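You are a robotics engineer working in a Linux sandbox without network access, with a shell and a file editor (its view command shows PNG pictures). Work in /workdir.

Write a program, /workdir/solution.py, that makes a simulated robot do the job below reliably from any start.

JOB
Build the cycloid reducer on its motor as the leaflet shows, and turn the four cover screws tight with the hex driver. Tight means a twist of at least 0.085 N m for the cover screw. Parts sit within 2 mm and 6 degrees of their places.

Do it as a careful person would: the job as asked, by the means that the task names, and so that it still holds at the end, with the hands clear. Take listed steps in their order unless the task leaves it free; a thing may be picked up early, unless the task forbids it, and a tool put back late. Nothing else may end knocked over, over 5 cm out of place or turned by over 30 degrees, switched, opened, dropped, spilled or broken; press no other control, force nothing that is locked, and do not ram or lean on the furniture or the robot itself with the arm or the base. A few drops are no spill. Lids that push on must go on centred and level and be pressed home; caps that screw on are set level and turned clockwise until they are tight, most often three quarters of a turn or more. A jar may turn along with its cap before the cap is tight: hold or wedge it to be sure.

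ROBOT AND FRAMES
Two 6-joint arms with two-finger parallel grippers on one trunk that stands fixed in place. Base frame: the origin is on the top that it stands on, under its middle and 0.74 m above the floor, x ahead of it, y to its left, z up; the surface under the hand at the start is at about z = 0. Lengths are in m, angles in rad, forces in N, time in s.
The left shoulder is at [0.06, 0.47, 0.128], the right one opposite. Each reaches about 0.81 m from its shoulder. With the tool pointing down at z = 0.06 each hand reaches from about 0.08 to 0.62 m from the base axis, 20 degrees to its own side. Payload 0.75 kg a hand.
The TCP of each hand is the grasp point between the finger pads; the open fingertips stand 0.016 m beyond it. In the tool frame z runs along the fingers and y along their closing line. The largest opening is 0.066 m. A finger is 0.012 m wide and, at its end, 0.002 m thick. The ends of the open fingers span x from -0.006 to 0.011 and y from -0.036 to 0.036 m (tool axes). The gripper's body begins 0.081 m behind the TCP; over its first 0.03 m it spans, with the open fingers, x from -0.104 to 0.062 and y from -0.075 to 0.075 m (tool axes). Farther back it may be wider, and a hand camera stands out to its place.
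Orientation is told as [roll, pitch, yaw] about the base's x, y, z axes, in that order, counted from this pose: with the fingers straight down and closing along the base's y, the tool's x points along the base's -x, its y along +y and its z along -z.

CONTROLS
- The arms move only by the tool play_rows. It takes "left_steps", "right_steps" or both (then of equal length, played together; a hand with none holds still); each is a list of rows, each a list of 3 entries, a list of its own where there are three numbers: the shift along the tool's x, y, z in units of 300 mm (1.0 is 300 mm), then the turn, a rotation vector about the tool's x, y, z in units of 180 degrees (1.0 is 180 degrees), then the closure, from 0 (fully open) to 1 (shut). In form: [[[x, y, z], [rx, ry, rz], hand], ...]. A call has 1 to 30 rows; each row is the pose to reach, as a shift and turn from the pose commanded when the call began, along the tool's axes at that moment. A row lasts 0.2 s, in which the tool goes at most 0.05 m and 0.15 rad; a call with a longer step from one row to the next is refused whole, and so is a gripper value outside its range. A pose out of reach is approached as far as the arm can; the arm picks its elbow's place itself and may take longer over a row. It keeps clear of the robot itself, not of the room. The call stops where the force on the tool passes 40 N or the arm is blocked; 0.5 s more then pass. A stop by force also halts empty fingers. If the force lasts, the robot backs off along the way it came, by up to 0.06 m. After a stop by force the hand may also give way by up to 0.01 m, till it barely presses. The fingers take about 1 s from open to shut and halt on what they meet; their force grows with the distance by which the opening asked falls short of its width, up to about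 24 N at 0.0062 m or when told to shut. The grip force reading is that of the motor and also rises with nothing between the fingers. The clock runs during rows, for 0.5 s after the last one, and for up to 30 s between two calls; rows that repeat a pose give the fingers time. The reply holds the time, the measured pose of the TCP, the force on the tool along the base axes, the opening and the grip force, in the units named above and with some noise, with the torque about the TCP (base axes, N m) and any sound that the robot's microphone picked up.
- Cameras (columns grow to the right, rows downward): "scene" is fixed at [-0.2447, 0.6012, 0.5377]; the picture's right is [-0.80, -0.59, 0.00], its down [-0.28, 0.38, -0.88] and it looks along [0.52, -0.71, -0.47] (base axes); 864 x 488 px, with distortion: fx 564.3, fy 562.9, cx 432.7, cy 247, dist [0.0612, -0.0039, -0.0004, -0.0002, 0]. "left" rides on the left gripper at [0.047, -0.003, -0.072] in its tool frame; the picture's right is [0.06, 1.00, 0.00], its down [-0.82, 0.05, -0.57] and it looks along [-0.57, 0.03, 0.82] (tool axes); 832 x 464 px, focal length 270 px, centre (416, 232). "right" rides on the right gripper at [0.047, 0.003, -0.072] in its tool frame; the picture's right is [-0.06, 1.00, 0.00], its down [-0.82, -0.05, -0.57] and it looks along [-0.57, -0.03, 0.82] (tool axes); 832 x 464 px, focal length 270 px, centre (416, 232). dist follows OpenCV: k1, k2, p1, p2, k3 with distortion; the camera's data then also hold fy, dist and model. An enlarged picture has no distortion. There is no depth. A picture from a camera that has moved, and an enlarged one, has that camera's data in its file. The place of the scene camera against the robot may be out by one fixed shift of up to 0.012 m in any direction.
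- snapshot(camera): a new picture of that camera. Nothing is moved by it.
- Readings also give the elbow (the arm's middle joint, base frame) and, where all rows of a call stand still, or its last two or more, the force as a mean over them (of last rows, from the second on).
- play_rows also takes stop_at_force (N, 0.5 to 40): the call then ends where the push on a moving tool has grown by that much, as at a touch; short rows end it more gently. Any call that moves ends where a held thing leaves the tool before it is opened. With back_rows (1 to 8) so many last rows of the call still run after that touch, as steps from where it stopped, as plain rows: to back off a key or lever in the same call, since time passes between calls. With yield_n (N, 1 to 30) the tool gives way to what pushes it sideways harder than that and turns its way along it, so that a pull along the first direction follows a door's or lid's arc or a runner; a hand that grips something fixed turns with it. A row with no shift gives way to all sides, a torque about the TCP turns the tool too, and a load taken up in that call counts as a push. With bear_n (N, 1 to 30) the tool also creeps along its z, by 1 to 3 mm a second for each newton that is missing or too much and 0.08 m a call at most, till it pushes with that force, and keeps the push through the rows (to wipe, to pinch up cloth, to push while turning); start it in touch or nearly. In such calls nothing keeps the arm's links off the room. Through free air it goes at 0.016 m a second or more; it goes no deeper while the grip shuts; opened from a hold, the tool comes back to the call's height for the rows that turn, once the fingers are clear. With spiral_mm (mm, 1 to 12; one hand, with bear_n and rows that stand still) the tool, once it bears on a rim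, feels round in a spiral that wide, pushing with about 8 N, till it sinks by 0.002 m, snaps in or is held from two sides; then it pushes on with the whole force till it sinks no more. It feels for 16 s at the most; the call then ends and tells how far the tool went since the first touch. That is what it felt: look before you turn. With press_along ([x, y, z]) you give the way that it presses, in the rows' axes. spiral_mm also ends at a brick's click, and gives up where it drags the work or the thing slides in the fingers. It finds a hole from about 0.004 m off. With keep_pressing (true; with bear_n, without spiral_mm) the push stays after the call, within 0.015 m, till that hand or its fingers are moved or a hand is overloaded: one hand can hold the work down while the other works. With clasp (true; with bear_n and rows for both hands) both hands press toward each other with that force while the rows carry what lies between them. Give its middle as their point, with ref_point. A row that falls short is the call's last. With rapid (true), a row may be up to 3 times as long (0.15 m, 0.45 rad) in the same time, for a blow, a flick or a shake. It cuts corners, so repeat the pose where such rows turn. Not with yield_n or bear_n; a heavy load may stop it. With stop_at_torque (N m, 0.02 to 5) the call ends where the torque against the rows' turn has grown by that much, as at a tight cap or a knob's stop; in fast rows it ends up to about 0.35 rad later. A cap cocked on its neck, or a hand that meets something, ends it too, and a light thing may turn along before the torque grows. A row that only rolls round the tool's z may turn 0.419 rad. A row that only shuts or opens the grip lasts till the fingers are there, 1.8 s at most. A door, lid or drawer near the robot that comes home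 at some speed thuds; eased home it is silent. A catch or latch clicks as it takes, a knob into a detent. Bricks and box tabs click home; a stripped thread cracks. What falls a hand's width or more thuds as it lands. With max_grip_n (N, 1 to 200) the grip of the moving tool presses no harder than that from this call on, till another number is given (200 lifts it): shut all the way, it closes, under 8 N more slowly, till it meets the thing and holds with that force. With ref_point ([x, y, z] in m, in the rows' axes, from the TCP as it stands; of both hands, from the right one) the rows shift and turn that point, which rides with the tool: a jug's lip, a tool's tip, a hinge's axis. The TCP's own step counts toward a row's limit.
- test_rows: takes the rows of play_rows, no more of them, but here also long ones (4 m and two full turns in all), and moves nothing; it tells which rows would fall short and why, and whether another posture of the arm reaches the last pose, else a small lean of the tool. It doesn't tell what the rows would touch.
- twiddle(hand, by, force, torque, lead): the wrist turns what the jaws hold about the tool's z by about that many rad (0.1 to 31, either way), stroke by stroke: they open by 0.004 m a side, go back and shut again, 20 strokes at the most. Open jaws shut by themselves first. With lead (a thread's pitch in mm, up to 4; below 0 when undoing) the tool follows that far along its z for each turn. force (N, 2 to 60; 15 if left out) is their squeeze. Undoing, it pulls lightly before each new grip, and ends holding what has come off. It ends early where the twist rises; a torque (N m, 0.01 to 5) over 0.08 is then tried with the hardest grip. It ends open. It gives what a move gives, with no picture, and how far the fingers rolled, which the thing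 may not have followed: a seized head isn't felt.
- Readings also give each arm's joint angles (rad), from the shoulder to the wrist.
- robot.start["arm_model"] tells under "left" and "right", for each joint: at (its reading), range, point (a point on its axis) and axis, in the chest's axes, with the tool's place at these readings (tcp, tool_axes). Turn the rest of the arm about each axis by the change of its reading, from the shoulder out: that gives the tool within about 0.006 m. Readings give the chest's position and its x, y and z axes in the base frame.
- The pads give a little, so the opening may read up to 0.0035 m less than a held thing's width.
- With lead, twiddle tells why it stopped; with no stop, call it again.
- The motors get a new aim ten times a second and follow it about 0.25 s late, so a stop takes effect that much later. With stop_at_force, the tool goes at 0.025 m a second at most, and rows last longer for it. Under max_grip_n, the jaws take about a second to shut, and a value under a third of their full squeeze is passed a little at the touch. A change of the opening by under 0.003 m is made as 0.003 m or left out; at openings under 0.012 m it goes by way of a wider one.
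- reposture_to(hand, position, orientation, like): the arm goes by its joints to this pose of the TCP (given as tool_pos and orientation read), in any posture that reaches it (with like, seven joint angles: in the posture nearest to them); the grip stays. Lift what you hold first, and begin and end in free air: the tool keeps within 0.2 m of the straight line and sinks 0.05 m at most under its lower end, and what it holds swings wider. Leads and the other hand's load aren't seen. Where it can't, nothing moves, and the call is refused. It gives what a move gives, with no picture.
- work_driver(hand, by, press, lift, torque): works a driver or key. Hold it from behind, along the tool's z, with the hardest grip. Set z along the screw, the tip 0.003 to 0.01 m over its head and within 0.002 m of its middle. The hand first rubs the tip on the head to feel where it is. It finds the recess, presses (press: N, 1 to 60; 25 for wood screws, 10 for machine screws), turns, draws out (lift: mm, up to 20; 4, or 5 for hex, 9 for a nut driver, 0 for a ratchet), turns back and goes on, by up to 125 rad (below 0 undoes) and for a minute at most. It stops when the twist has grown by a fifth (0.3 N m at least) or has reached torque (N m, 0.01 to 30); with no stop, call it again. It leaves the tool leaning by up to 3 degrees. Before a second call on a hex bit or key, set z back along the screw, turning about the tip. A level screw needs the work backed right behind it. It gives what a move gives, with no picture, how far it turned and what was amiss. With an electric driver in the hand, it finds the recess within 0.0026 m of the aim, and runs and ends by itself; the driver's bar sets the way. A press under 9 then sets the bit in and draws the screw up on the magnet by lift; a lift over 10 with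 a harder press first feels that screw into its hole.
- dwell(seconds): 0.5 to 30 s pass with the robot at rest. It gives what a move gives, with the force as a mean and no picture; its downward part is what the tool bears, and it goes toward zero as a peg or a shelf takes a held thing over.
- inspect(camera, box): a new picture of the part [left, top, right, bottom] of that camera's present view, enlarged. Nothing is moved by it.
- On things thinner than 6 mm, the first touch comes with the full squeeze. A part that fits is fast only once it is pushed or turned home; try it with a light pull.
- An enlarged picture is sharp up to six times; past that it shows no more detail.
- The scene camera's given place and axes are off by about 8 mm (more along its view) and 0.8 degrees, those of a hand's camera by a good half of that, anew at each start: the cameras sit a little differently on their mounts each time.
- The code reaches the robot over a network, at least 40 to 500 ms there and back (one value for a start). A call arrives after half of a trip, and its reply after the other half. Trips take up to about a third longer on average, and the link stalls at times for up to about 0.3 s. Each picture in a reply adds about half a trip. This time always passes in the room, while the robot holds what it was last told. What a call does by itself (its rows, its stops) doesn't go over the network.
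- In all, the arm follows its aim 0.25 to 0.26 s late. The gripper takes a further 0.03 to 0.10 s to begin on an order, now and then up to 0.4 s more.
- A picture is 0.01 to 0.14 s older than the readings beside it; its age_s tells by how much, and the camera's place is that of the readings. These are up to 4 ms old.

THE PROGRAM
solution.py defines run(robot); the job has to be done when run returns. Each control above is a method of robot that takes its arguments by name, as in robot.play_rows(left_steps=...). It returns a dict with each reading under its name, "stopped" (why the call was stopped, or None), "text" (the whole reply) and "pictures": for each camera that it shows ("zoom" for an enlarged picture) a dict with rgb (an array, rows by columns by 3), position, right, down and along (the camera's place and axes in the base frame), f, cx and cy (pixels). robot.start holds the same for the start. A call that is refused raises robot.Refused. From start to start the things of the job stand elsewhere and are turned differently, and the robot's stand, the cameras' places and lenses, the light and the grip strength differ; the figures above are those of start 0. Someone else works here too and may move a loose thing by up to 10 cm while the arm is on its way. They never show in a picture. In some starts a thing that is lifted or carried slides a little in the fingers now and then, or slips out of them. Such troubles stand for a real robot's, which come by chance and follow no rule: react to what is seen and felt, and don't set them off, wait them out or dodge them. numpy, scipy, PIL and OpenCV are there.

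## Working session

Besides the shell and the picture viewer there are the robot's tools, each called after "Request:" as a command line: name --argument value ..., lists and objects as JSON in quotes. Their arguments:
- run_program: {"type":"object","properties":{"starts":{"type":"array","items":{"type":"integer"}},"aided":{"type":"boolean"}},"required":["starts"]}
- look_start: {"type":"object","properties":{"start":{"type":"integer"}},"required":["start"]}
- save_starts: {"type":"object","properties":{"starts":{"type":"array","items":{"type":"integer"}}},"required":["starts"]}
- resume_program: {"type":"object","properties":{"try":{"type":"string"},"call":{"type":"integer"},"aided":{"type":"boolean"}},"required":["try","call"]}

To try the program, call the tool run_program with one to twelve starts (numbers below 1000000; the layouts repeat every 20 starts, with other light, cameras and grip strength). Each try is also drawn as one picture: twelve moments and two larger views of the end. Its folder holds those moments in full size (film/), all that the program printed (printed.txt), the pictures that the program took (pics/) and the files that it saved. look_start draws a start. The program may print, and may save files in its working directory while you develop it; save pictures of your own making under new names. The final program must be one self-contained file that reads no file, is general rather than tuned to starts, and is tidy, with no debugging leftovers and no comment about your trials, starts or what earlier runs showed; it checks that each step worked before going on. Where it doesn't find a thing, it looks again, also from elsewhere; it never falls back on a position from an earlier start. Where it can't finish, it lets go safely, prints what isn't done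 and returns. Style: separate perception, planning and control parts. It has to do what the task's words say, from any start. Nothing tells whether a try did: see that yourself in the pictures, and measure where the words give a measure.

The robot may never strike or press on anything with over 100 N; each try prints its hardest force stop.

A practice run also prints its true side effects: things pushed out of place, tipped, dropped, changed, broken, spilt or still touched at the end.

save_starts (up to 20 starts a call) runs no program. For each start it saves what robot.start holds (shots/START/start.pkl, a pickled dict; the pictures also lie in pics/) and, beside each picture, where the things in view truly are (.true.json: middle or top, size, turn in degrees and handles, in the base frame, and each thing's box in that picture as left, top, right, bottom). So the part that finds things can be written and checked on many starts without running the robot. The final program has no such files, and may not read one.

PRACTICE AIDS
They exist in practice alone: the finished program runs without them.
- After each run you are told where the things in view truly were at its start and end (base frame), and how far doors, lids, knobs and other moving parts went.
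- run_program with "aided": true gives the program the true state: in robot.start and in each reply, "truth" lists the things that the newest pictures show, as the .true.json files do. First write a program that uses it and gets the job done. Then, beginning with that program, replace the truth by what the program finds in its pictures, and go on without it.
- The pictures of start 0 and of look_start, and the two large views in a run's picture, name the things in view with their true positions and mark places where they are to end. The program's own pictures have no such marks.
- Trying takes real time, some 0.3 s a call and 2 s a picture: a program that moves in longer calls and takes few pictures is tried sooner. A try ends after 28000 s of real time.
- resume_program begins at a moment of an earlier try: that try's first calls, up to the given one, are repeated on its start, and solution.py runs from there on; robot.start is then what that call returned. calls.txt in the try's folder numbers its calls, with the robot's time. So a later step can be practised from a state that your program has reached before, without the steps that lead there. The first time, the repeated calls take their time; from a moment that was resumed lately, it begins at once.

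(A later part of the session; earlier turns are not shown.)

```bash
cd /workdir && cat src/e3_grasp.py src/e4_drive.py src/f_arm.py
```

```text
# ======================================================================================
# Planning: views and grasps
# ======================================================================================

TIP_CORNERS = np.array([[8.6, 0, 17.0], [-1.25, 0, 16.7]]) * MM
FULL_OPENING = 0.066
STRADDLE = 0.032
PLAY = 0.009
HOVER = 0.035
CLEAR = 0.018

# Shifts (x, y) and turns, in steps, to try one after the other where something does not go in.
MISSES = np.array([(0, 0, 0), (0, 0, 0), (1, 0, 1), (-1, 0, -1), (0, 1, -1), (0, -1, 1),
                   (1.4, 1.4, 0), (-1.4, -1.4, 0), (1.4, -1.4, 2), (-1.4, 1.4, -2)])

Grasp = collections.namedtuple("Grasp", "hand width cost")
Plan = collections.namedtuple("Plan", "cost arm grasp target", defaults=(math.inf, None, None, None))


def vantage(chain, mount, point, rotation, distance, off_axis=14 * DEG):
    """The joint angles at which the camera sees the point from this distance, clear of the fingers."""
    sight = mount[:3, 3] + distance * np.array([-math.sin(off_axis), 0, math.cos(off_axis)])
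    return chain.reach(pose(point - rotation @ sight, rotation))


def survey_postures(chain, aside):
    """Postures from which one arm's camera covers its half of the bench, moved outward by aside."""
    postures = []
    for x, y, yaw, pitch in ((0.16, 0.22, 0, 0.42), (0.22, 0.22, 0, 0.2), (0.3, 0.22, 0, 0.05), (0.37, 0.22, 0, -0.12),
                             (0.42, 0.22, 0, -0.3), (0.27, 0.16, -1.1, -0.15)):
        options = (chain.reach(pose([x, (y + aside) * chain.outward, 0.32], hand_rotation(yaw * chain.outward, pitch - less)))
                   for less in (0, 0.08, 0.16, 0.24, 0.32))
        postures += [angles for angles in options if strain(chain, angles) < math.inf][:1]
    return postures


def choose_vantage(obstacles, arm, point, distance, pitches, setbacks):
    """An easy posture from which the arm has a free view of the point, or None."""
    options = []
    for rank, pitch in enumerate(pitches):
        for yaw in YAWS:
            angles = vantage(arm.chain, arm.mount, point, hand_rotation(yaw, pitch), distance)
            if strain(arm.chain, angles) < math.inf:
                cost = strain(arm.chain, angles) + setback_cost(setbacks, arm, arm.chain.true_hand(angles))
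                options.append((cost + 0.1 * rank + 0.1 * abs(angles[5]), angles))
    for _, angles in sorted(options, key=lambda option: option[0]):
        eye = apply(arm.chain.true_hand(angles), arm.mount[:3, 3])
        if obstacles.arm_gap(arm.chain, angles, FULL_OPENING) > 0.02 and not obstacles.hides(point, eye):
            return angles
    return None


def tips_below_pad(rotation):
    return ((PAD - TIP_CORNERS) @ rotation.T)[:, 2].max()


def upright_grasp(kind, yaw, pitch):
    """The hand in the frame of a standing part."""
    rotation = hand_rotation(yaw, pitch)
    return pose((kind.floor + tips_below_pad(rotation)) * UP - rotation @ PAD, rotation)


def grasps(kind, placement, rough):
    """The ways to take a part that rests in this pose.  Rough ones do for moving it but not for fitting it."""
    axis = placement[:3, 2]
    if axis[2] > 0.9:
        return [Grasp(upright_grasp(kind, yaw, pitch), kind.width, 0.8 * abs(pitch))
                for pitch in np.array([0, -12, 12, -24, 24, -36, 36, -46]) * DEG for yaw in YAWS]
    floor = apply(placement, kind.points)[:, 2].min()
    ways = [(180, -40, 0.0), (180, -32, 0.4), (180, -46, 0.3), (0, 32, 1.2)]
    if rough:
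        ways += [(yaw + flip, pitch, 0.5 * abs(pitch) * DEG + cost) for yaw, cost in ((0, 0), (90, 0.7), (25, 1), (-25, 1))
                 for flip in (0, 180) for pitch in (0, -15, 15, -30, 30, -42)]
    found = []
    for yaw, pitch, cost in ways:
        rotation, lengthwise = hand_rotation(heading(axis) + yaw * DEG, pitch * DEG), yaw % 180 == 90
        centre = apply(placement, kind.middle if lengthwise else kind.hold * UP)
        pad = np.array([*centre[:2], max(centre[2], floor + 0.3 * MM + tips_below_pad(rotation))])
        pad -= (pad[2] - centre[2]) * math.tan(pitch * DEG) * level(heading(axis) + yaw * DEG)
        width = kind.height if lengthwise else kind.width
        found.append(Grasp(inverse(placement) @ pose(pad - rotation @ PAD, rotation), width, cost))
    return sorted(found, key=lambda grasp: grasp.cost)


def approach_cost(obstacles, chain, hand, opening, rise):
    """How awkward it is to come straight down to this pose from rise above it; inf where it can't be done."""
    cost, postures = 0.0, []
    for lift in (rise, 0, rise / 2):
        postures.append(chain.reach(shifted(hand, lift * UP)))
        cost = max(cost, strain(chain, postures[-1]))
        if cost == math.inf or np.abs(postures[0] - postures[-1]).max() > 0.8:
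            return math.inf
    depth = -hand_spheres(round(opening, 3))[:, 2]
    wanted, spare = np.interp(depth, (-0.017, 0.0, 0.08), (0.001, 0.003, 0.007)), math.inf
    for lift in (0.0012, 0.012, rise):
        spare = min(spare, (obstacles.hand_gaps(shifted(hand, lift * UP), opening) / wanted).min())
        if spare < 0.3:
            return math.inf
    if obstacles.arm_gap(chain, postures[0], opening) < 0.001:
        return math.inf
    return cost + 1.5 * max(0.0, 1.5 - spare) ** 2 + 0.1 * abs(postures[1][3])


class Planner:
    """Chooses arm, grasp and target for moving one thing.  setbacks are (arm, hand pose) that went wrong."""

    def __init__(self, scene, arms, thing, setbacks):
        self.scene, self.arms, self.thing, self.kind, self.setbacks = scene, arms, thing, thing.kind, setbacks
        self.obstacles, self.known = scene.obstacles(thing), {}

    def cost(self, arm, hand, width, rise):
        key = arm.side, width, rise, (hand.round(4) + 0.0).tobytes()
            self.known[key] = approach_cost(self.obstacles, arm.chain, hand, width + PLAY, rise)
            if self.known[key] < math.inf:
                self.known[key] += setback_cost(self.setbacks, arm, hand)

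    def best_target(self, arm, grasp, targets, rise, start, bound=math.inf):
        """targets are (extra cost, pose), the cheapest first; start is the posture that the arm comes from."""
        best = Plan(bound)
        for extra, target in targets:
            if extra >= best.cost:
                break
            cost = extra + self.cost(arm, target @ grasp.hand, grasp.width, rise)
            if cost < best.cost:
                cost += 0.05 * norm(arm.chain.reach(target @ grasp.hand) - start)
                best = min(best, Plan(cost, arm, grasp, target), key=lambda plan: plan.cost)
        return best

    def transfer(self, placement, targets, rise, rough=False, bound=math.inf):
        """The cheapest way from this pose to one of the targets in one grasp; no arm if none is under the bound."""
        best = Plan(bound)
        for grasp in grasps(self.kind, placement, rough):
            if grasp.cost + targets[0][0] >= best.cost:
                break
            for arm in self.arms:
                hand = placement @ grasp.hand
                cost = grasp.cost + self.cost(arm, hand, grasp.width, HOVER)
                if cost < best.cost:
                    plan = self.best_target(arm, grasp, targets, rise, arm.chain.reach(hand), best.cost - cost)
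                    best = plan._replace(cost=plan.cost + cost) if plan.arm else best
        return best

    def free_places(self):
        """Places on the bench with room all round, the roomiest first."""
        grid = np.array([(x, y, 0) for x in np.arange(0.1, 0.5, 0.01) for y in np.arange(-0.4, 0.41, 0.01)])
        room = np.minimum(*(self.obstacles.distances(grid + (0, 0, z)).min(0) + z / 2 for z in (0.002, 0.05)))
        merit = np.minimum(room - self.kind.size, 0.06) - 0.05 * np.linalg.norm(grid - (0.25, 0, 0), axis=1)
        places = []
        while len(places) < 14 and merit.max() > 0.004:
            places.append(grid[merit.argmax()])
            merit[np.linalg.norm(grid - places[-1], axis=1) < 0.07] = -1
        return places

    def resting_poses(self):
        """Poses on the free places that differ from the present one by a turn about the vertical alone."""
        tilt = min(self.kind.tilts, key=lambda tilt: abs(math.cos(tilt) - self.thing.pose[2, 2]))
        own = Rotation.from_matrix(self.thing.pose[:3, :3]).as_euler("ZYZ")[2] if tilt else 0.0
        return [self.kind.resting(place, yaw, tilt) @ pose(rotation=rot_z(own))
                for place in self.free_places() for yaw in YAWS[::2]]

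    def relay(self, targets, rise, bound):
        """The cheapest way to a place on the bench from where the thing can go on to one of the targets."""
        stops = [(self.transfer(stop, targets, rise, bound=bound).cost, stop) for stop in self.resting_poses()]
        stops = sorted((stop for stop in stops if stop[0] < bound), key=lambda stop: stop[0])
        return self.transfer(self.thing.pose, stops, HOVER, True, bound) if stops else Plan()

    def targets(self, seat):
        return [(0.0, seat @ turn) for turn in self.kind.turns()]

    def direct(self, seat, rise):
        return self.transfer(self.thing.pose, self.targets(seat), rise)

    def plan(self, seat, rise):
        """A plan, and whether it ends at the seat."""
        direct = self.direct(seat, rise)
        relay = self.relay(self.targets(seat), rise, min(direct.cost, 12) - 1) if direct.cost > 1.8 else Plan()
        return (relay, False) if relay.arm else (direct, True)

    def put_away(self, arm):
        """Where on the bench this arm can leave the thing that it holds."""
        grasp = Grasp(inverse(arm.held), arm.opening, 0.0)
        return self.best_target(arm, grasp, [(0.0, stop) for stop in self.resting_poses()], HOVER, arm.angles)

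    def press(self, seat):
        """How to set both fingertips on the top of a ring, to either side of its shaft."""
        plans = []
        for pitch in np.array([0, -10, -20]) * DEG:
            rotation = hand_rotation(0, pitch)
            hand = pose(self.kind.height * UP - rotation @ TIP_CORNERS.mean(0), rotation)
            for arm in self.arms:
                costs = [(approach_cost(self.obstacles, arm.chain, target @ hand, STRADDLE, 0.06), target)
                         for _, target in self.targets(seat)]
                cost, target = min(costs, key=lambda pair: pair[0])
                cost += 3 * abs(pitch) + norm(arm.chain.shoulder - seat[:3, 3]) + setback_cost(self.setbacks, arm, target @ hand)
                plans.append(Plan(cost, arm, Grasp(hand, STRADDLE, 0.0), target) if cost < math.inf else Plan())
        return min(plans, key=lambda plan: plan.cost)


def setback_cost(setbacks, arm, hand):
    return sum(2.5 * math.exp(-norm(difference(hand, other) / np.repeat((0.06, 0.6), 3)) ** 2)
               for culprit, other in setbacks if culprit is arm)


# ======================================================================================
# Planning: the driver's grasp and its strokes
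# ======================================================================================

SIXTH = 60 * DEG


def driver_grasp(yaw, lean):
    """The hand in the driver's frame, on two flats of the handle, with the camera on the lower side."""
    rotation = hand_rotation(yaw, -lean)
    return pose(DRIVER.hold * UP - rotation @ HANDLE_PAD, rotation)


def straightened(held, straight, share):
    """The driver's pose in the hand, swung part of the way back to a former direction about the fingers' hold."""
    return turned(held, HANDLE_PAD, share * rot_vector(turn_onto(held[:3, 2], straight[:3, 2])))


def stroke_span(obstacles, chain, held, head):
    """The least and the greatest yaw of the widest stroke that the arm can make on this screw head, or None."""
    yaws = np.arange(120) * 6 * DEG
    postures = []
    for yaw in yaws[:60]:
        low, high = (chain.reach(pose(head + lift * UP, rot_z(yaw)) @ inverse(held)) for lift in (-0.004, 0.012))
        easy = max(strain(chain, low), strain(chain, high)) < 1.5
        postures.append(low if easy and obstacles.arm_gap(chain, low, DRIVER.width) > 0.012 else None)
    best, first = (0.0, 0.0), 0
    for k, (before, here) in enumerate(zip(postures * 2, (postures * 2)[1:]), 1):
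        if before is None or here is None or np.abs(here - before).max() > 0.3:
            first = k
        best = max(best, (yaws[first], yaws[k]), key=lambda span: span[1] - span[0])
    sixths = min(int((best[1] - best[0] - 14 * DEG) // SIXTH), 4)
    return tuple(sum(best) / 2 + way * (sixths * SIXTH + 5 * DEG) / 2 for way in (-1, 1)) if sixths > 0 else None


def plan_driver(obstacles, arms, placement, heads, setbacks):
    """The arm and grasp that serve the first of these screw heads, and the others as well as may be."""
    best = Plan()
    for arm in arms:
        for lean in np.array([15, 24, 30, 36, 42]) * DEG:
            hands = [driver_grasp(k * SIXTH, lean) for k in range(6)]
            costs = [approach_cost(obstacles, arm.chain, placement @ hand, DRIVER.width + PLAY, 0.07)
                     + setback_cost(setbacks, arm, placement @ hand) for hand in hands]
            if min(costs) < math.inf:
                hand = hands[np.argmin(costs)]
                strokes = [stroke_span(obstacles, arm.chain, inverse(hand), head) for head in heads]
                cost = min(costs) + sum(2 * (1 + lean) / (span[1] - span[0]) if span else 4 for span in strokes)
                if strokes[0] and cost < best.cost:
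                    best = Plan(cost, arm, Grasp(hand, DRIVER.width, 0.0))
    return best


# ======================================================================================
# Control: one arm with its hand and camera
# ======================================================================================


class Trouble(Exception):
    """A step did not go as planned."""


class Stopped(Trouble):
    """The robot ended a move early."""


class Arm:
    """Moves one arm.  Poses are those of the real fingers; aim is the pose last commanded, as it is read.

    load is the thing in the fingers and held its pose in the hand's frame.
    """

    def __init__(self, robot, side):
        self.robot, self.side, self.chain = robot, side, Chain(side)
        self.note(robot.start)
        self.aim, self.sought, self.aim_known = self.chain.command(self.angles), self.angles, False
        self.closure, self.trim = 0.0, np.zeros(6)
        self.lens = View(robot.start["pictures"][side])
        self.mount = self.given_mount = inverse(self.reading) @ self.lens.camera
        self.load, self.held, self.parked = None, None, False

    def note(self, reply):
        turn = Rotation.from_euler("xyz", reply[self.side + "_orientation"]).as_matrix() @ FINGERS_DOWN
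        self.opening = reply[self.side + "_grip_width"]
        self.angles = np.delete(reply[self.side + "_joint angles"], 2)
        self.read(pose(reply[self.side + "_tool_pos"], turn))
        return reply

    def read(self, reading):
        angles = self.chain.angles(reading)
        self.reading, self.angles = reading, self.angles if angles is None else angles

    @property
    def hand(self):
        return self.chain.true_hand(self.angles)

    def posture(self, hand):
        angles = self.chain.reach(hand)
        if angles is None:
            raise Trouble("a pose is beyond the %s arm's reach" % self.side)
        return angles

    def play(self, aims, **options):
        """Commands these poses, in rows that are short enough."""
        rows = []
        for last, aim in zip([self.aim] + aims, aims):
            step = difference(aim, last)
            count = math.ceil(max(norm(step[:3]) / 0.048, norm(step[3:]) / 0.145, 1))
            rows += [between(last, aim, (k + 1) / count) for k in range(count)]
        while rows:
            twists = []
            while rows and len(twists) < 30 and (not twists or norm(twists[-1][3:]) < 2.6):
                last = rows.pop(0)
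                twists.append(pose_twist(inverse(self.aim) @ last))
            steps = [[(twist[:3] / 0.3).tolist(), (twist[3:] / math.pi).tolist(), self.closure] for twist in twists]
            reply = self.note(self.robot.play_rows(**{self.side + "_steps": steps}, **options))
            self.aim = last
            if reply["stopped"] or "out of reach" in reply["text"]:
                self.aim = self.reading if "now the measured" in reply["text"] else self.chain.command(self.angles)
                self.sought, self.aim_known = self.angles, False
                raise Stopped(reply["stopped"] or "the %s arm fell short" % self.side)

    def move(self, postures, press=0.0, point=(0, 0, 0), **options):
        """Goes through these joint angles row by row, making up for the joints' sag and friction."""
        aims = [self.chain.command(angles, np.clip((angles - earlier) / 0.002, -1, 1), force, point)
                for angles, earlier, force in zip(postures, [self.sought] * 3 + postures, press * np.ones(len(postures)))]
        self.sought, self.parked = postures[-1], False
        self.play([pose(aim[:3, 3] + self.trim[:3], rot(self.trim[3:]) @ aim[:3, :3]) for aim in aims], **options)

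    def renew_aim(self):
        """Orders the present pose outright, so that the commanded pose is known."""
        aim = self.chain.command(self.angles)
        turn = Rotation.from_matrix(aim[:3, :3] @ FINGERS_DOWN).as_euler("xyz")
        self.note(self.robot.reposture_to(hand=self.side, position=aim[:3, 3].tolist(), orientation=turn.tolist(),
                                          like=np.insert(self.angles, 2, 0).tolist()))
        self.aim, self.aim_known = aim, True

    def travel(self, obstacles, goal):
        """Goes to these joint angles round the obstacles."""
        if not self.aim_known:
            self.renew_aim()
        load = apply(self.held, self.load.kind.points) if self.load else None
        corners = plan_route(obstacles, self.chain, self.angles, goal, self.opening, load)
        if corners is None:
            raise Trouble("no clear way for the %s arm" % self.side)
        postures = [self.angles]
        for corner in corners:
            postures += row_steps(self.chain, postures[-1], corner) + [corner]
        self.sought, self.trim = self.angles, np.zeros(6)
        self.move(postures)

    def glide(self, hand, step=0.008, **options):
        """Goes straight to a pose, by at most this shift a row."""
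        start = self.chain.true_hand(self.sought)
        way = difference(hand, start)
        count = math.ceil(max(norm(way[:3]) / step, norm(way[3:]) / 0.1, 1) - 1e-6)
        self.move([self.posture(between(start, hand, (k + 1) / count)) for k in range(count)], **options)

    def rise(self, height):
        """Goes straight up, and toward the shoulder where the arm is too short for that."""
        self.glide(self.chain.true_hand(raised(self.chain, self.sought, height)))

    def sink(self, hand, height):
        """Comes down to this height over a pose by stages, and at each makes up for what the joints are off."""
        for extra, gain in ((0.009, 0.8), (0.004, 0.5), (0.0, 0.35)):
            goal = shifted(hand, (height + extra) * UP)
            self.sought = self.angles
            self.glide(goal, 0.003)
            self.trim += gain * difference(goal, self.hand)

    def lower(self, hand, beyond):
        """Goes down to a pose and a little beyond, or till it meets something; gives the height that is left."""
        height = self.chain.true_hand(self.sought)[2, 3] - hand[2, 3]
        while True:
            height = max(height - 0.004, -beyond)
            self.glide(shifted(hand, height * UP), 0.0015)
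            left = self.hand[2, 3] - hand[2, 3]
            if height == -beyond or left - height > 0.0035:
                return left

    def wiggle(self, centre, radius, twist):
        """Circles about the pose sought and twists about the vertical through a point, keeping its push."""
        hand = self.chain.true_hand(self.sought)
        sizes, angles = np.r_[np.linspace(0.2, 1, 8), np.ones(8), np.linspace(1, 0, 8)], np.arange(24) * 0.8
        self.move([self.posture(shifted(turned(hand, centre, size * twist * math.sin(0.6 * angle) * UP),
                                        size * radius * level(angle))) for size, angle in zip(sizes, angles)])

    def grip(self, opening):
        closure = float(np.clip(1 - opening / FULL_OPENING, 0, 1))
        if closure != self.closure:
            self.closure = closure
            self.play([self.aim])

    def picture(self, box):
        view = View(self.robot.inspect(camera=self.side, box=[float(edge) for edge in box])["pictures"]["zoom"])
        self.read(view.camera @ inverse(self.given_mount))
        view.camera = self.hand @ self.mount
        block_fingers(view, self.hand, self.opening)
        return view

    def look(self, point, radius):
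        """An enlarged picture of what lies within radius of this point."""
        local = apply(inverse(self.hand @ self.mount), point)
        size = np.array([self.lens.width, self.lens.height])
        half = size / 2 / np.clip(size[1] / 2 * local[2] ** 2 / norm(local) / radius / self.lens.f, 1, 6)
        middle = np.clip(self.lens.pixels(local), half, size - half)
        return self.picture([*(middle - half), *(middle + half)])

    def find_mount(self):
        """Finds the camera's seat on the hand from where it sees the open fingertips."""
        view = self.picture([187, 20, 645, 275.4])
        fit = fit_fingers(view, self.hand, self.opening)
        if fit.share > 0.8:
            self.mount = inverse(fit.pose) @ view.camera
        return fit.share > 0.8
```

```bash
cd /workdir && cat src/g_cell.py src/h_fit.py src/i_drive.py src/z_run.py
```

```text
# ======================================================================================
# Control: both arms in the scene, and going to look at things
# ======================================================================================


class Cell:
    """Both arms, what they know of the scene, and the hand poses at which something went wrong."""

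    def __init__(self, robot):
        self.arms = [Arm(robot, "left"), Arm(robot, "right")]
        self.scene, self.setbacks, self.active = Scene(), [], self.arms[0]

    def planner(self, thing):
        return Planner(self.scene, self.arms, thing, self.setbacks)

    def park(self, arm):
        if not arm.parked:
            self.active = arm
            home = pose([0.3, 0.44 * arm.chain.outward, 0.32], hand_rotation(0))
            arm.travel(self.scene.obstacles(arm.load), arm.posture(home))
            arm.parked = True

    def go(self, arm, angles):
        """Takes one arm to these joint angles, with the other out of its way."""
        self.park(self.arms[arm is self.arms[0]])
        self.active = arm
        arm.travel(self.scene.obstacles(arm.load), angles)


class Scout:
    """Takes the cameras to where they see what is needed, and keeps the scene up to date."""

    WIDE = [187, 0, 645, 255.4]
    FAR_VIEWS = [(0, -0.2, 0.27), (0.8, -0.1, 0.27), (-0.8, -0.1, 0.27), (0, -0.5, 0.29)]
    NEAR_VIEWS = [(0, -0.6, 0.19), (0.7, -0.5, 0.2), (1.2, -0.6, 0.19), (1.6, 0, 0.19), (0.5, 0.3, 0.2), (0, 0, 0.17),
                  (-0.5, 0.3, 0.2), (-1.6, 0, 0.19), (-1.2, -0.6, 0.19), (-0.7, -0.5, 0.2)]

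    def __init__(self, cell):
        self.cell, self.scene = cell, cell.scene
        self.calibration = Calibration([arm.chain for arm in cell.arms])
        self.surveys = 0

    def survey(self):
        """Pictures of the whole bench, each time from other places, as (arm, joint angles, view)."""
        aside, self.surveys = (0, 0.06, -0.03, 0.12)[self.surveys % 4], self.surveys + 1
        shots = []
        for arm in sorted(self.cell.arms, key=lambda arm: arm.parked):
            for angles in survey_postures(arm.chain, aside):
                self.cell.go(arm, angles)
                arm.grip(FULL_OPENING)
                view = arm.picture(self.WIDE)
                shots.append((arm, arm.angles, view))
        return shots

    @staticmethod
    def views(shots):
        """The views, placed by what is known of the arms by now."""
        for arm, angles, view in shots:
            view.camera = arm.chain.true_hand(angles) @ arm.mount
        return [view for _, _, view in shots]

    def find_mount(self, arm):
        for x, y in ((0.3, 0.44), (0.24, 0.3), (0.34, 0.34), (0.2, 0.2), (0.3, 0.2)):
            self.cell.go(arm, arm.posture(pose([x, y * arm.chain.outward, 0.32], hand_rotation(0, 0.15))))
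            if arm.find_mount():
                return
        raise Trouble("the %s camera doesn't make out its fingers" % arm.side)

    def calibrate(self, arm, motor, vantages):
        """Looks at the motor, believed to be at this pose, from several sides; gives the views that showed it."""
        shape, obstacles, shots = motor_shape(), self.scene.obstacles(), []
        for yaw, pitch, distance in vantages:
            rotation = hand_rotation(heading(motor[:3, 3] - arm.chain.shoulder) + yaw, pitch)
            angles = vantage(arm.chain, arm.mount, motor[:3, 3], rotation, distance)
            if strain(arm.chain, angles) < 1 and obstacles.arm_gap(arm.chain, angles, FULL_OPENING) > 0.015:
                self.cell.go(arm, angles)
                reach, sweep = ((0.055, 6.2), (0.02, 0.2), (0.008, 0.1))[min(self.calibration.count(arm.chain), 2)]
                view = arm.look(motor[:3, 3], 0.067 + reach)
                fit = fit_motor(view, shape, motor, reach, sweep)
                if fit.share > 0.45:
                    self.calibration.add(arm.chain, arm.angles, fit)
                    motor = self.calibration.motor
                    shots.append((arm, arm.angles, view))
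        return shots

    def get_bearings(self):
        """Finds the cameras' seats, the arms' errors, the fixtures and the parts."""
        arms = self.cell.arms
        for arm in arms:
            self.find_mount(arm)
        for _ in range(4):
            shots = self.survey()
            for _, place in spot(self.views(shots), "motor")[:2]:
                for arm in sorted(arms, key=lambda arm: arm.parked):
                    if self.calibration.count(arm.chain) < 2:
                        known = self.calibration.motor
                        self.calibrate(arm, shifted(place, PLATE_HEIGHT * UP) if known is None else known, self.FAR_VIEWS)
            if all(self.calibration.count(arm.chain) for arm in arms) and self.scene.find_fixtures(self.views(shots)):
                break
        else:
            raise Trouble("the motor, the driver, the rack or the leaflet was not found")
        self.scene.fixtures["motor"] = self.calibration.motor
        close = [shot for arm in arms for shot in self.calibrate(arm, self.calibration.motor, self.NEAR_VIEWS)]
        if {shot[0] for shot in close} != set(arms):
            raise Trouble("the motor was not made out from close by")
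        motor = self.scene.fixtures["motor"] = self.calibration.motor
        self.scene.shaft = heading((inverse(motor) @ fit_flat(self.views(close), motor).pose)[:3, 0])
        self.scene.find_fixtures(self.views(shots))
        self.scene.find_parts(self.views(shots))

    def face(self, arms, point, distance, pitches):
        """Takes the first of these arms that can see the point to where it does."""
        for arm in arms:
            angles = choose_vantage(self.scene.obstacles(), arm, point, distance, pitches, self.cell.setbacks)
            if angles is not None:
                self.cell.go(arm, angles)
                arm.grip(FULL_OPENING)
                return arm
        raise Trouble("no clear view of [%.2f, %.2f]" % tuple(point[:2]))

    def observe(self, arms, thing):
        """Measures the pose of a thing that rests somewhere."""
        kind = thing.kind
        pitches = (-0.75, -0.6, -0.45) if kind in (FLANGE, DRIVER) else (0, -0.2, 0.2, -0.4, 0.4, -0.6)
        top = apply(thing.pose, kind.points)[:, 2].max()
        arm = self.face(arms, np.array([*thing.middle[:2], top + MM]), 0.13 + 1.2 * min(kind.size, 0.05), pitches)
        fit = fit_fallen(arm.look(thing.middle, kind.size + 0.014), kind, thing.pose, 0.012)
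        if fit.share < 0.55:
            raise Trouble("the %s is not where it was seen" % kind.name)
        thing.pose = fit.pose

    def check_hold(self, arm):
        """Measures how the load lies in the fingers."""
        kind = arm.load.kind
        view = arm.look(apply(arm.hand @ arm.held, kind.middle), kind.size + 0.008)
        for play in (1, 2.5):
            fit = fit_held(view, kind, arm.hand, arm.held, play)
            if fit.share > 0.7:
                break
        if fit.share < 0.5:
            raise Trouble("the %s does not lie in the fingers as it should" % kind.name)
        arm.held = inverse(arm.hand) @ fit.pose

    def sight(self, arm, seat):
        """A view of a seat on the motor, and that seat's pose as this arm finds it in its present posture."""
        motor = self.scene.fixtures["motor"]
        view = arm.look(apply(motor, seat[:3, 3]), 0.055)
        for block in placed(arm.load.kind.slabs, arm.hand @ arm.held) if arm.load else ():
            view.block(view.project(slab_points([block])), view.f / 100)
        fit = fit_assembly(view, self.scene.assembly(), motor)
        return view, (fit.pose if fit.share > 0.4 and fit.count > 100 else motor) @ seat


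# ======================================================================================
# Control: taking, setting down and fitting
# ======================================================================================


class Fitter:
    """Moves things with the fingers."""

    def __init__(self, cell, scout):
        self.cell, self.scene, self.scout = cell, cell.scene, scout

    def take(self, arm, thing, grasp):
        kind, opening = thing.kind, grasp.width + PLAY
        clear = apply(thing.pose, kind.points)[:, 2].max() - apply(thing.pose @ grasp.hand, TIP_CORNERS)[:, 2].min() + 0.003
        hover = max(HOVER, clear + 0.014)
        arm.grip(opening)
        self.cell.go(arm, arm.posture(shifted(thing.pose @ grasp.hand, hover * UP)))
        fit = fit_resting(arm.look(thing.middle, kind.size + 0.008), kind, thing.pose, 0.005)
        if fit.share < 0.5:
            raise Trouble("the %s is not under the fingers" % kind.name)
        thing.pose = fit.pose
        hand = thing.pose @ grasp.hand
        arm.sink(hand, clear)
        if arm.lower(hand, 0.001 if kind is SCREW else 0.0) > 0.004:
            raise Trouble("the fingers met something above the %s" % kind.name)
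        held = inverse(arm.hand) @ thing.pose
        arm.grip(0)
        if not -0.0035 < arm.opening - grasp.width < 0.0025:
            raise Trouble("the fingers missed the %s" % kind.name)
        arm.load, arm.held = thing, shifted(held, (0, inverse(grasp.hand)[1, 3] - held[1, 3], 0))
        arm.rise(hover)

    def release(self, arm):
        """Eases the push, lets the load go where it is, and draws back."""
        sought = arm.chain.true_hand(arm.sought)
        arm.glide(shifted(sought, max(arm.hand[2, 3] - sought[2, 3] - 0.0007, 0) * UP))
        thing, arm.load = arm.load, None
        thing.pose = arm.hand @ arm.held
        arm.grip(arm.opening + PLAY)
        tips = apply(arm.hand, TIP_CORNERS)[:, 2].min()
        arm.rise(max(HOVER, apply(thing.pose, thing.kind.points)[:, 2].max() - tips + 0.015))

    def set_down(self, arm, target):
        """Sets the load down on the bench in this pose."""
        thing, hand = arm.load, target @ inverse(arm.held)
        self.cell.go(arm, arm.posture(shifted(hand, HOVER * UP)))
        arm.sink(hand, 0.006)
        arm.lower(hand, 0.003)
        self.release(arm)
        thing.pose = target

    def insert(self, arm, find_target, entry, slack):
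        """Lowers the load into a seat, trying round about where it does not go in; gives the seat's pose."""
        kind = arm.load.kind
        for miss in MISSES:
            self.scout.check_hold(arm)
            target = find_target()
            hand = turned(shifted(target, MM * miss * (1, 1, 0)), target[:3, 3], 2 * DEG * miss[2] * UP) @ inverse(arm.held)
            arm.sink(hand, entry + 0.003)
            left = arm.lower(hand, 0.003)
            for _ in range(2):
                before = left
                if left > slack:
                    arm.wiggle(target[:3, 3], 0.0012, 3 * DEG if kind.period else 0)
                    left = arm.hand[2, 3] - hand[2, 3]
                if before - left > 0.0015:
                    left = arm.lower(hand, 0.003)
                if left < slack:
                    return target
                if before - left < 0.0015:
                    break
            arm.glide(shifted(hand, (entry + CLEAR) * UP))
        raise Trouble("the %s does not go in" % kind.name)

    def press_home(self, thing, seat):
        """Pushes a ring down its shaft with both fingertips, harder till it goes no farther."""
        plan = self.cell.planner(thing).press(seat)
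        if plan.arm is None:
            raise Trouble("no arm can press the %s" % thing.kind.name)
        arm, left = plan.arm, thing.pose[2, 3] - seat[2, 3]
        self.cell.go(arm, arm.posture(shifted(plan.target @ plan.grasp.hand, (left + HOVER) * UP)))
        arm.grip(plan.grasp.width)
        seen = fit_seated(arm.look(thing.middle, 0.03), thing.kind, seat, [left], 0.002)
        hand = pose([*seen.pose[:2, 3], seat[2, 3]], plan.target[:3, :3]) @ plan.grasp.hand
        arm.sink(hand, left + 0.004)
        left, force = arm.lower(hand, 0), 4
        with contextlib.suppress(Stopped):
            while force <= 32:
                arm.glide(shifted(hand, max(left - 0.004, -0.001) * UP), 0.001, press=force, point=TIP_CORNERS.mean(0))
                before, left = left, arm.hand[2, 3] - hand[2, 3]
                force += 4 if before - left < 0.002 else 0
        arm.glide(shifted(hand, (left + HOVER) * UP), 0.005)
        return arm

    def check_seat(self, arm, thing, seat, heights):
        """Measures a part that was let go over its seat; gives how far it stands above it."""
        fit = fit_seated(arm.look(apply(seat, thing.kind.middle), thing.kind.size + 0.012), thing.kind, seat, heights)
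        if fit.share < 0.4 or angle_between(fit.pose[:3, 2], seat[:3, 2]) > 5 * DEG:
            raise Trouble("the %s is not on its seat" % thing.kind.name)
        thing.pose = fit.pose
        return fit.pose[2, 3] - seat[2, 3]

    def fetch(self, seat):
        """Takes up a part for this seat, by way of better places on the bench if need be; gives its target."""
        motor = self.scene.fixtures["motor"]
        target, rise = shifted(motor @ seat.pose, seat.drop * UP), seat.entry + CLEAR
        plans = [(self.cell.planner(thing).direct(target, rise), thing) for thing in self.scene.loose(seat.kind)]
        plan, thing = min(plans, key=lambda pair: (not pair[1].on_motor, pair[0].cost))
        for _ in range(4):
            arms = sorted(self.cell.arms, key=lambda arm: (arm is not plan.arm, norm(arm.chain.shoulder - thing.middle)))
            self.scout.observe(arms, thing)
            plan, final = self.cell.planner(thing).plan(target, rise)
            if plan.arm is None:
                break
            self.take(plan.arm, thing, plan.grasp)
            if final:
                self.scout.check_hold(plan.arm)
                self.cell.go(plan.arm, plan.arm.posture(shifted(plan.target, rise * UP) @ inverse(plan.arm.held)))
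                return plan.arm, inverse(motor) @ plan.target
            self.set_down(plan.arm, plan.target)
        raise Trouble("no way to bring the %s to its seat" % seat.kind.name)

    def fit(self, seat):
        """Brings a part to its seat and makes sure that it is home."""
        arm, place = self.fetch(seat)
        thing = arm.load
        target = self.insert(arm, lambda: self.scout.sight(arm, place)[1], seat.entry, seat.slack)
        self.release(arm)
        home = shifted(target, -seat.drop * UP)
        height = self.check_seat(arm, thing, home, np.arange(0, seat.drop + 0.005, 0.002))
        for _ in range(3):
            if seat.kind is BEARING and height > 0.001:
                height = self.check_seat(self.press_home(thing, home), thing, home, np.arange(0, height + 0.002, 0.002))
        if height > 0.0015:
            raise Trouble("the %s stands %.0f mm above its seat" % (seat.kind.name, height / MM))
        twist = heading((inverse(home) @ thing.pose)[:3, 0]) if seat.kind.period else 0.0
        thing.pose, thing.seated = self.scene.fixtures["motor"] @ seat.pose @ pose(rotation=rot_z(twist)), True


# ======================================================================================
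# Control: driving the screws
# ======================================================================================

THREAD_PITCH = 1.0 * MM
SOCKET_DEPTH = 3.3 * MM
TIGHT_TORQUE = 0.15


class Driver:
    """Works the hex driver stroke by stroke."""

    def __init__(self, cell, scout, fitter):
        self.cell, self.scene, self.scout, self.fitter = cell, cell.scene, scout, fitter
        self.home, self.first_hold = None, None

    @property
    def arm(self):
        return next((arm for arm in self.cell.arms if arm.load), None)

    def equip(self, screws):
        """Sees to it that an arm holds the driver in a way that suits the first of these screws."""
        tool, heads = self.scene.tool, [screw.top for screw in screws]
        obstacles = self.scene.obstacles(tool)
        if self.arm and (self.slipped() or not stroke_span(obstacles, self.arm.chain, self.arm.held, heads[0])):
            self.stow()
        if not self.arm:
            plan = plan_driver(obstacles, self.cell.arms, tool.pose, heads, self.cell.setbacks)
            self.scout.observe([plan.arm] if plan.arm else self.cell.arms, tool)
            plan = plan_driver(obstacles, self.cell.arms, tool.pose, heads, self.cell.setbacks)
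            if plan.arm is None:
                raise Trouble("no way to bring the driver to the screw")
            self.home = tool.pose
            self.fitter.take(plan.arm, tool, plan.grasp)
            self.home = tool.pose
            self.scout.check_hold(plan.arm)
            self.first_hold = plan.arm.held

    def slipped(self):
        moved = inverse(self.first_hold) @ self.arm.held
        return angle_between(moved[:3, 2], UP) > 7 * DEG or abs(moved[2, 3]) > 0.012

    def stow(self):
        """Puts the driver back into its stand as it stood."""
        arm, tool = self.arm, self.scene.tool
        self.cell.go(arm, arm.posture(shifted(self.home, (STAND_DEPTH + CLEAR) * UP) @ inverse(arm.held)))
        self.fitter.insert(arm, lambda: self.home, STAND_DEPTH, 0.004)
        self.fitter.release(arm)
        self.fitter.check_seat(arm, tool, self.home, [0])

    def sight(self, screw, yaw):
        """Measures a screw's head from beside the driver; gives its top, and its height over the tight place."""
        arm, motor = self.arm, self.scene.fixtures["motor"]
        hand = pose(screw.top, rot_z(yaw)) @ inverse(arm.held)
        ahead = unit((screw.top - apply(hand, arm.mount[:3, 3])) * (1, 1, 0))
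        self.cell.go(arm, arm.posture(shifted(hand, 0.022 * UP - 0.03 * ahead + 0.014 * np.cross(UP, ahead))))
        self.scout.check_hold(arm)
        place = inverse(motor) @ screw.pose
        _, tight = self.scout.sight(arm, pose([*place[:2, 3], TIGHT_HEIGHT]))
        fit = fit_seated(arm.look(screw.top, 0.02), SCREW, tight, np.arange(0, 0.008, 0.0015))
        if fit.share < 0.35:
            raise Trouble("a screw's head is not to be seen")
        height = fit.pose[2, 3] - tight[2, 3]
        screw.pose = motor @ pose([*place[:2, 3], TIGHT_HEIGHT + height])
        return apply(fit.pose, SCREW.height * UP), height

    def postures(self, top, stations, held=None):
        """For each (yaw, height of the tip over the head), the arm's joint angles."""
        grasp = inverse(self.arm.held if held is None else held)
        return [self.arm.posture(pose(top + height * UP, rot_z(yaw)) @ grasp) for yaw, height in stations]

    def stroke(self, top, start, end):
        """Sets the bit into the socket and turns it from start toward end.

        Gives where the tip was after setting, its depth after turning, the yaw reached and whether the twist stopped it.
        """
        arm = self.arm
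        arm.sink(pose(top, rot_z(start)) @ inverse(arm.held), 0.004)
        self.scout.check_hold(arm)
        tip, arm.sought = arm.held[:3, 3], arm.angles
        stations = [(start, z * MM) for z in (3, 1, -1, -2, -2)] + [(start + a * DEG, -2 * MM) for a in (0, 3, 1, -2, -5)]
        arm.move(self.postures(top, stations), np.r_[0, 0, 0, 3, 7, [10] * 5], tip)
        first = apply(arm.hand, tip)
        inside = top[2] - first[2] > 0.002
        held = straightened(arm.held, self.first_hold, 0.4) if inside else arm.held
        yaws, stopped = np.linspace(start - 5 * DEG, end, math.ceil((start - end) / 0.12))[1:], False
        try:
            arm.move(self.postures(top, [(yaw, -2 * MM) for yaw in yaws], held), 6 if inside else 10, tip,
                     stop_at_torque=TIGHT_TORQUE)
        except Stopped as stop:
            if "torque" not in str(stop):
                raise
            end, stopped = min(yaws, key=lambda yaw: abs(wrap(yaw - heading((arm.hand @ held)[:3, 0])))), True
            end += wrap(heading((arm.hand @ held)[:3, 0]) - end)
        depth = top[2] - apply(arm.hand, tip)[2]
        arm.move(self.postures(top, [(end + 2 * DEG, z * MM) for z in (-2, -2, 2, 6, 10, 14)]), np.r_[4, [0] * 5], tip)
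        return first, depth, end, stopped

    def tighten(self, screws):
        """Turns the first of these screws till the twist has stopped the hand twice and the head is down."""
        screw, top, stops, misses, bias = screws[0], None, 0, 0, np.zeros(3)
        for _ in range(70):
            if top is None:
                self.equip(screws)
                span = stroke_span(self.scene.obstacles(self.scene.tool), self.arm.chain, self.arm.held, screw.top)
                if not span:
                    raise Trouble("no room to turn the driver")
                low, high = span
                yaw = start = end = high
                top, height = self.sight(screw, start)
                if stops >= 2 and height < 0.0012:
                    screw.tight = True
                    return
                self.cell.go(self.arm, self.postures(top, [(start, 0.016)])[0])
            aim = top + bias + 1.2 * MM * MISSES[misses % len(MISSES)] * (1, 1, 0)
            if yaw != start:
                turn = np.linspace(yaw, start, math.ceil(abs(start - yaw) / 0.135) + 1)
                self.arm.move(self.postures(aim, [(between_yaw, 0.015) for between_yaw in turn]))
            first, depth, yaw, stopped = self.stroke(aim, start, low)
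            if depth > 0.002:
                top = top - UP * ((start - yaw) / (2 * math.pi) * THREAD_PITCH + 0.0)
                bias += 0.4 * (first - top - bias) * (1, 1, 0) if top[2] - first[2] > 0.001 else 0
                stops, misses = stops + 1 if stopped else 0, 0
            else:
                misses += 1
            start = high - (high - yaw - 4 * DEG) % SIXTH
            if stops >= 2 or misses % 2 == 0 < misses or self.slipped():
                top = None
        raise Trouble("a screw does not get tight")


# ======================================================================================
# The job
# ======================================================================================


class Job:
    def __init__(self, robot):
        self.robot, self.cell = robot, Cell(robot)
        self.scene, self.scout = self.cell.scene, Scout(self.cell)
        self.fitter = Fitter(self.cell, self.scout)
        self.driver = Driver(self.cell, self.scout, self.fitter)
        self.unsure = False

    def persist(self, step, tries):
        """Runs a step; after trouble it backs off and tries again."""
        for _ in range(tries):
            try:
                return step()
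            except (Trouble, self.robot.Refused) as trouble:
                print("Trying again, since", trouble)
                with contextlib.suppress(Trouble, self.robot.Refused):
                    self.back_off()
        raise Trouble("too many tries")

    def back_off(self):
        """Remembers where it went wrong, and lifts the hand off whatever it touches."""
        arm, self.unsure = self.cell.active, True
        self.cell.setbacks.append((arm, arm.hand))
        if arm.load and arm.opening < 0.6 * arm.load.kind.width:
            arm.load.pose, arm.load = arm.load.pose, None
        if not arm.load:
            arm.grip(max(arm.opening, FULL_OPENING * (1 - arm.closure)) + PLAY * (arm.closure == 1))
        if arm.hand[2, 3] < 0.25:
            arm.rise(HOVER)

    def empty_hands(self):
        for arm in self.cell.arms:
            if arm.load is self.scene.tool and arm.load:
                self.driver.stow()
            elif arm.load:
                plan = self.cell.planner(arm.load).put_away(arm)
                if plan.arm is None:
                    raise Trouble("no place to set the %s down" % arm.load.kind.name)
                self.fitter.set_down(arm, plan.target)

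    def fit_next(self, kind):
        self.empty_hands()
        if self.unsure or not self.scene.loose(kind):
            self.scene.find_parts(self.scout.views(self.scout.survey()))
            self.unsure = False
        if not self.scene.loose(kind):
            raise Trouble("no %s is to be seen" % kind.name)
        self.fitter.fit(self.scene.next_seat(kind))

    def build(self):
        self.persist(self.scout.get_bearings, 3)
        for kind in PARTS:
            while len(self.scene.seated(kind)) < kind.count:
                self.cell.setbacks.clear()
                self.persist(lambda: self.fit_next(kind), 10)
        screws = [screw for screw in self.scene.seated(SCREW) if not screw.tight]
        while screws:
            self.persist(lambda: self.driver.tighten(screws), 6)
            screws.pop(0)

    def leave(self):
        self.empty_hands()
        for arm in sorted(self.cell.arms, key=lambda arm: arm is not self.cell.active):
            self.cell.park(arm)

    def undone(self):
        missing = ["%d of %d %s not fitted" % (kind.count - len(self.scene.seated(kind)), kind.count, kind.name)
                   for kind in PARTS if len(self.scene.seated(kind)) < kind.count]
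        slack = SCREW.count - sum(screw.tight for screw in self.scene.seated(SCREW))
        return (missing + ["%d screws not tight" % slack] * (slack > 0)
                + ["the %s still in the hand" % arm.load.kind.name for arm in self.cell.arms if arm.load])


def run(robot):
    job = Job(robot)
    with contextlib.suppress(Trouble):
        job.build()
    with contextlib.suppress(Trouble):
        job.persist(job.leave, 4)
    print("Not done: " + "; ".join(job.undone()) if job.undone() else "The reducer is built and its screws are tight.")
```

```bash
cd /workdir && cat u11.py && python3 u11.py 040_start5 040_start0 2>&1 | cut -c1-200 | head -70; cat build.py; ls runs | tail -20
```

```text
from dev import *
import glob
for d in sys.argv[1:]:
    f=sorted(glob.glob('runs/%s/state_*.pkl'%d),key=lambda f:int(f.split('_')[-1][:-4]))[1]
    job,_=pickle.load(open(f,'rb'));c=job.scout.calibration
    for ch in c.chains: print(ch.offsets/DEG,mmdeg(ch.tip))
    print(c.motor[:3,3]*1000)
    for ch,q,h,I in c.sightings:
        m=pose_twist(inverse(c.motor)@ch.true_hand(q)@h);print('LR'[ch.outward<0],np.round(q/DEG),mmdeg(m),'chi %.0f'%(m@I@m),mmdeg(np.sqrt(np.diag(np.linalg.inv(I)))))
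[-0.4  0.  -0.1 -1.1 -1.7 -1.1] [-0.1 -0.8 -0.6  0.4 -0.2  0. ]
[-0.9 -0.2 -0.3  3.4 -3.8  1.3] [-0.2  0.3 -0.5 -0.4 -0.1  0. ]
[382.2 -26.3  60. ]
R [54. 15. 68.  0. 85. -0.] [-0.1 -0.6  0.7  0.  -0.2 -0. ] chi 14 [0.3 0.3 0.3 0.1 0.1 0.1]
R [55. -5. 99. -4. 61. -2.] [-0.  -0.2  0.4  0.1 -0.  -0.1] chi 4 [0.3 0.3 0.3 0.1 0.1 0.1]
L [56. 29. 45.  0. 95. -1.] [-0.2 -0.4  0.4 -0.1  0.2  0. ] chi 7 [0.3 0.3 0.3 0.1 0.1 0.1]
L [56.  3. 90.  2. 61.  0.] [ 0.1 -0.2  0.1 -0.   0.  -0. ] chi 1 [0.3 0.3 0.3 0.1 0.1 0.1]
L [56. 13. 93.  2. 41. -1.] [-0.1  0.2 -0.1  0.   0.   0. ] chi 1 [0.3 0.3 0.3 0.1 0.1 0.1]
L [ 69.  24.  72. -23.  69.  59.] [ 0.   0.  -0.   0.1  0.   0.1] chi 1 [0.3 0.3 0.3 0.1 0.1 0.1]
L [ 75.  42.  46. -33.  92.  87.] [-0.1  0.1  0.   0.1 -0.  -0. ] chi 1 [0.3 0.3 0.3 0.1 0.1 0.1]
L [ 40.  50.  32.  35.  96. -81.] [ 0.2  0.1  0.1  0.1 -0.   0. ] chi 1 [0.3 0.3 0.3 0.1 0.1 0.1]
L [ 44.  27.  67.  25.  71. -57.] [ 0.1  0.1 -0.3  0.  -0.   0. ] chi 2 [0.3 0.3 0.3 0.1 0.1 0.1]
R [ 55.   6. 104.  -5.  40.   0.] [ 0.3  0.1 -0.2  0.1 -0.1 -0.1] chi 5 [0.3 0.3 0.3 0.1 0.1 0.1]
R [ 42.  17.  84.  22.  67. -63.] [-0.4 -0.1  0.1  0.  -0.1  0. ] chi 5 [0.3 0.3 0.3 0.1 0.1 0.1]
R [ 36.  33.  63.  31.  87. -92.] [-0.7 -0.3  0.5  0.1 -0.2  0.1] chi 20 [0.3 0.3 0.3 0.1 0.1 0.1]
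R [ 55.  48.  26.  -4. 110. -93.] [ 2.5  2.3  0.4  0.2 -0.4 -0.4] chi 216 [0.3 0.3 0.3 0.1 0.1 0.1]
R [ 55.  48.  30.  -4. 107.  -1.] [ 0.8  1.9  0.2  0.1 -0.1 -0.2] chi 71 [0.3 0.3 0.3 0.1 0.1 0.1]
R [ 55.  48.  24.  -3. 112.  90.] [ 5.3  2.7  0.7  0.4  0.2 -0.8] chi 654 [0.3 0.3 0.3 0.1 0.1 0.1]
R [ 74.  33.  63. -38.  88.  89.] [-0.4 -0.2 -0.7  0.2  0.1  0.2] chi 18 [0.3 0.3 0.3 0.1 0.1 0.1]
R [ 68.  18.  83. -29.  68.  60.] [ 0.  -0.  -0.6  0.2  0.  -0. ] chi 8 [0.3 0.3 0.3 0.1 0.1 0.1]
[-0.6  0.3 -0.2 -0.4  3.1 -1.6] [ 0.3 -0.8 -0.3  0.2 -0.2  0. ]
[ 0.8  0.1 -0.1 -0.8  0.6  0.7] [-0.6  0.4 -0.2 -0.1 -0.2  0. ]
[315.2 -77.7  60. ]
L [64. 36. 33.  0. 99. -0.] [ 0.   0.1 -0.1 -0.1  0.  -0.1] chi 1 [0.3 0.3 0.3 0.1 0.1 0.1]
L [64.  5. 87.  1. 57. -1.] [-0.1  0.3  0.1 -0.  -0.  -0. ] chi 2 [0.3 0.3 0.3 0.1 0.1 0.1]
R [57.  2. 85.  0. 81. -0.] [ 0.4  0.1  0.6 -0.1 -0.3  0. ] chi 10 [0.3 0.3 0.3 0.1 0.1 0.1]
R [ 51.  15.  66.   5.  96. -51.] [-0.   0.1 -0.1 -0.   0.   0.1] chi 1 [0.3 0.3 0.3 0.1 0.1 0.1]
R [62. 15. 67. -3. 95. 49.] [-0.1 -0.1  0.1 -0.   0.   0. ] chi 1 [0.3 0.3 0.3 0.1 0.1 0.1]
R [ 56. -20. 114.   1.  57.  -1.] [ 0.2 -0.1  0.1 -0.   0.  -0. ] chi 1 [0.3 0.3 0.3 0.1 0.1 0.1]
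L [65. 14. 91.  1. 37.  0.] [-0.1 -0.   0.1 -0.  -0.1 -0. ] chi 1 [0.3 0.3 0.3 0.1 0.1 0.1]
L [ 77.  26.  68. -24.  66.  59.] [ 0.1 -0.2  0.2 -0.1  0.   0. ] chi 2 [0.3 0.3 0.3 0.1 0.1 0.1]
L [ 83.  46.  38. -34.  90.  85.] [-0.1  0.   0.  -0.1  0.   0. ] chi 1 [0.3 0.3 0.3 0.1 0.1 0.1]
L [ 53.  29.  63.  24.  67. -56.] [ 0.1 -0.3 -0.5  0.  -0.1 -0. ] chi 6 [0.3 0.3 0.3 0.1 0.1 0.1]
R [ 56.  -9. 121.   1.  33.  -1.] [-0.1 -0.2 -0.  -0.1  0.1 -0. ] chi 1 [0.3 0.3 0.3 0.1 0.1 0.1]
R [ 40.   3. 103.  28.  60. -68.] [-0.3 -0.1 -0.2  0.   0.1 -0. ] chi 3 [0.3 0.3 0.3 0.1 0.1 0.1]
R [  34.   18.   86.   36.   78. -100.] [ 0.1  0.  -0.2  0.   0.1 -0. ] chi 1 [0.3 0.3 0.3 0.1 0.1 0.1]
R [ 56.  23.  68.   1.  88. -92.] [-0.1 -0.1 -0.2 -0.1  0.   0. ] chi 1 [0.3 0.3 0.3 0.1 0.1 0.1]
R [56. 24. 71.  1. 85. -1.] [ 0.1  0.   0.   0.  -0.1  0. ] chi 1 [0.3 0.3 0.3 0.1 0.1 0.1]
R [56. 22. 70.  1. 88. 91.] [-0.1  0.1  0.  -0.1  0.1  0. ] chi 1 [0.3 0.3 0.3 0.1 0.1 0.1]
R [ 79.  17.  88. -34.  78.  99.] [-0.   0.   0.   0.   0.1 -0. ] chi 0 [0.3 0.3 0.3 0.1 0.1 0.1]
R [ 72.   2. 103. -26.  60.  66.] [ 0.1  0.1  0.   0.  -0.  -0. ] chi 1 [0.3 0.3 0.3 0.1 0.1 0.1]
import glob,sys
src=''.join(open(f).read() for f in sorted(glob.glob('/workdir/src/*.py')))
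open('/workdir/sol.py','w').write(src.rstrip()+'\n')
025_start1
026_start1
027_start1
028_start1
029_start1
030_start1
031_start1
032_start1
032_start16
032_start21
033_start1
034_start1
035_start1
036_start1
037_start1
038_start1
039_start0
039_start5
040_start0
040_start5
```

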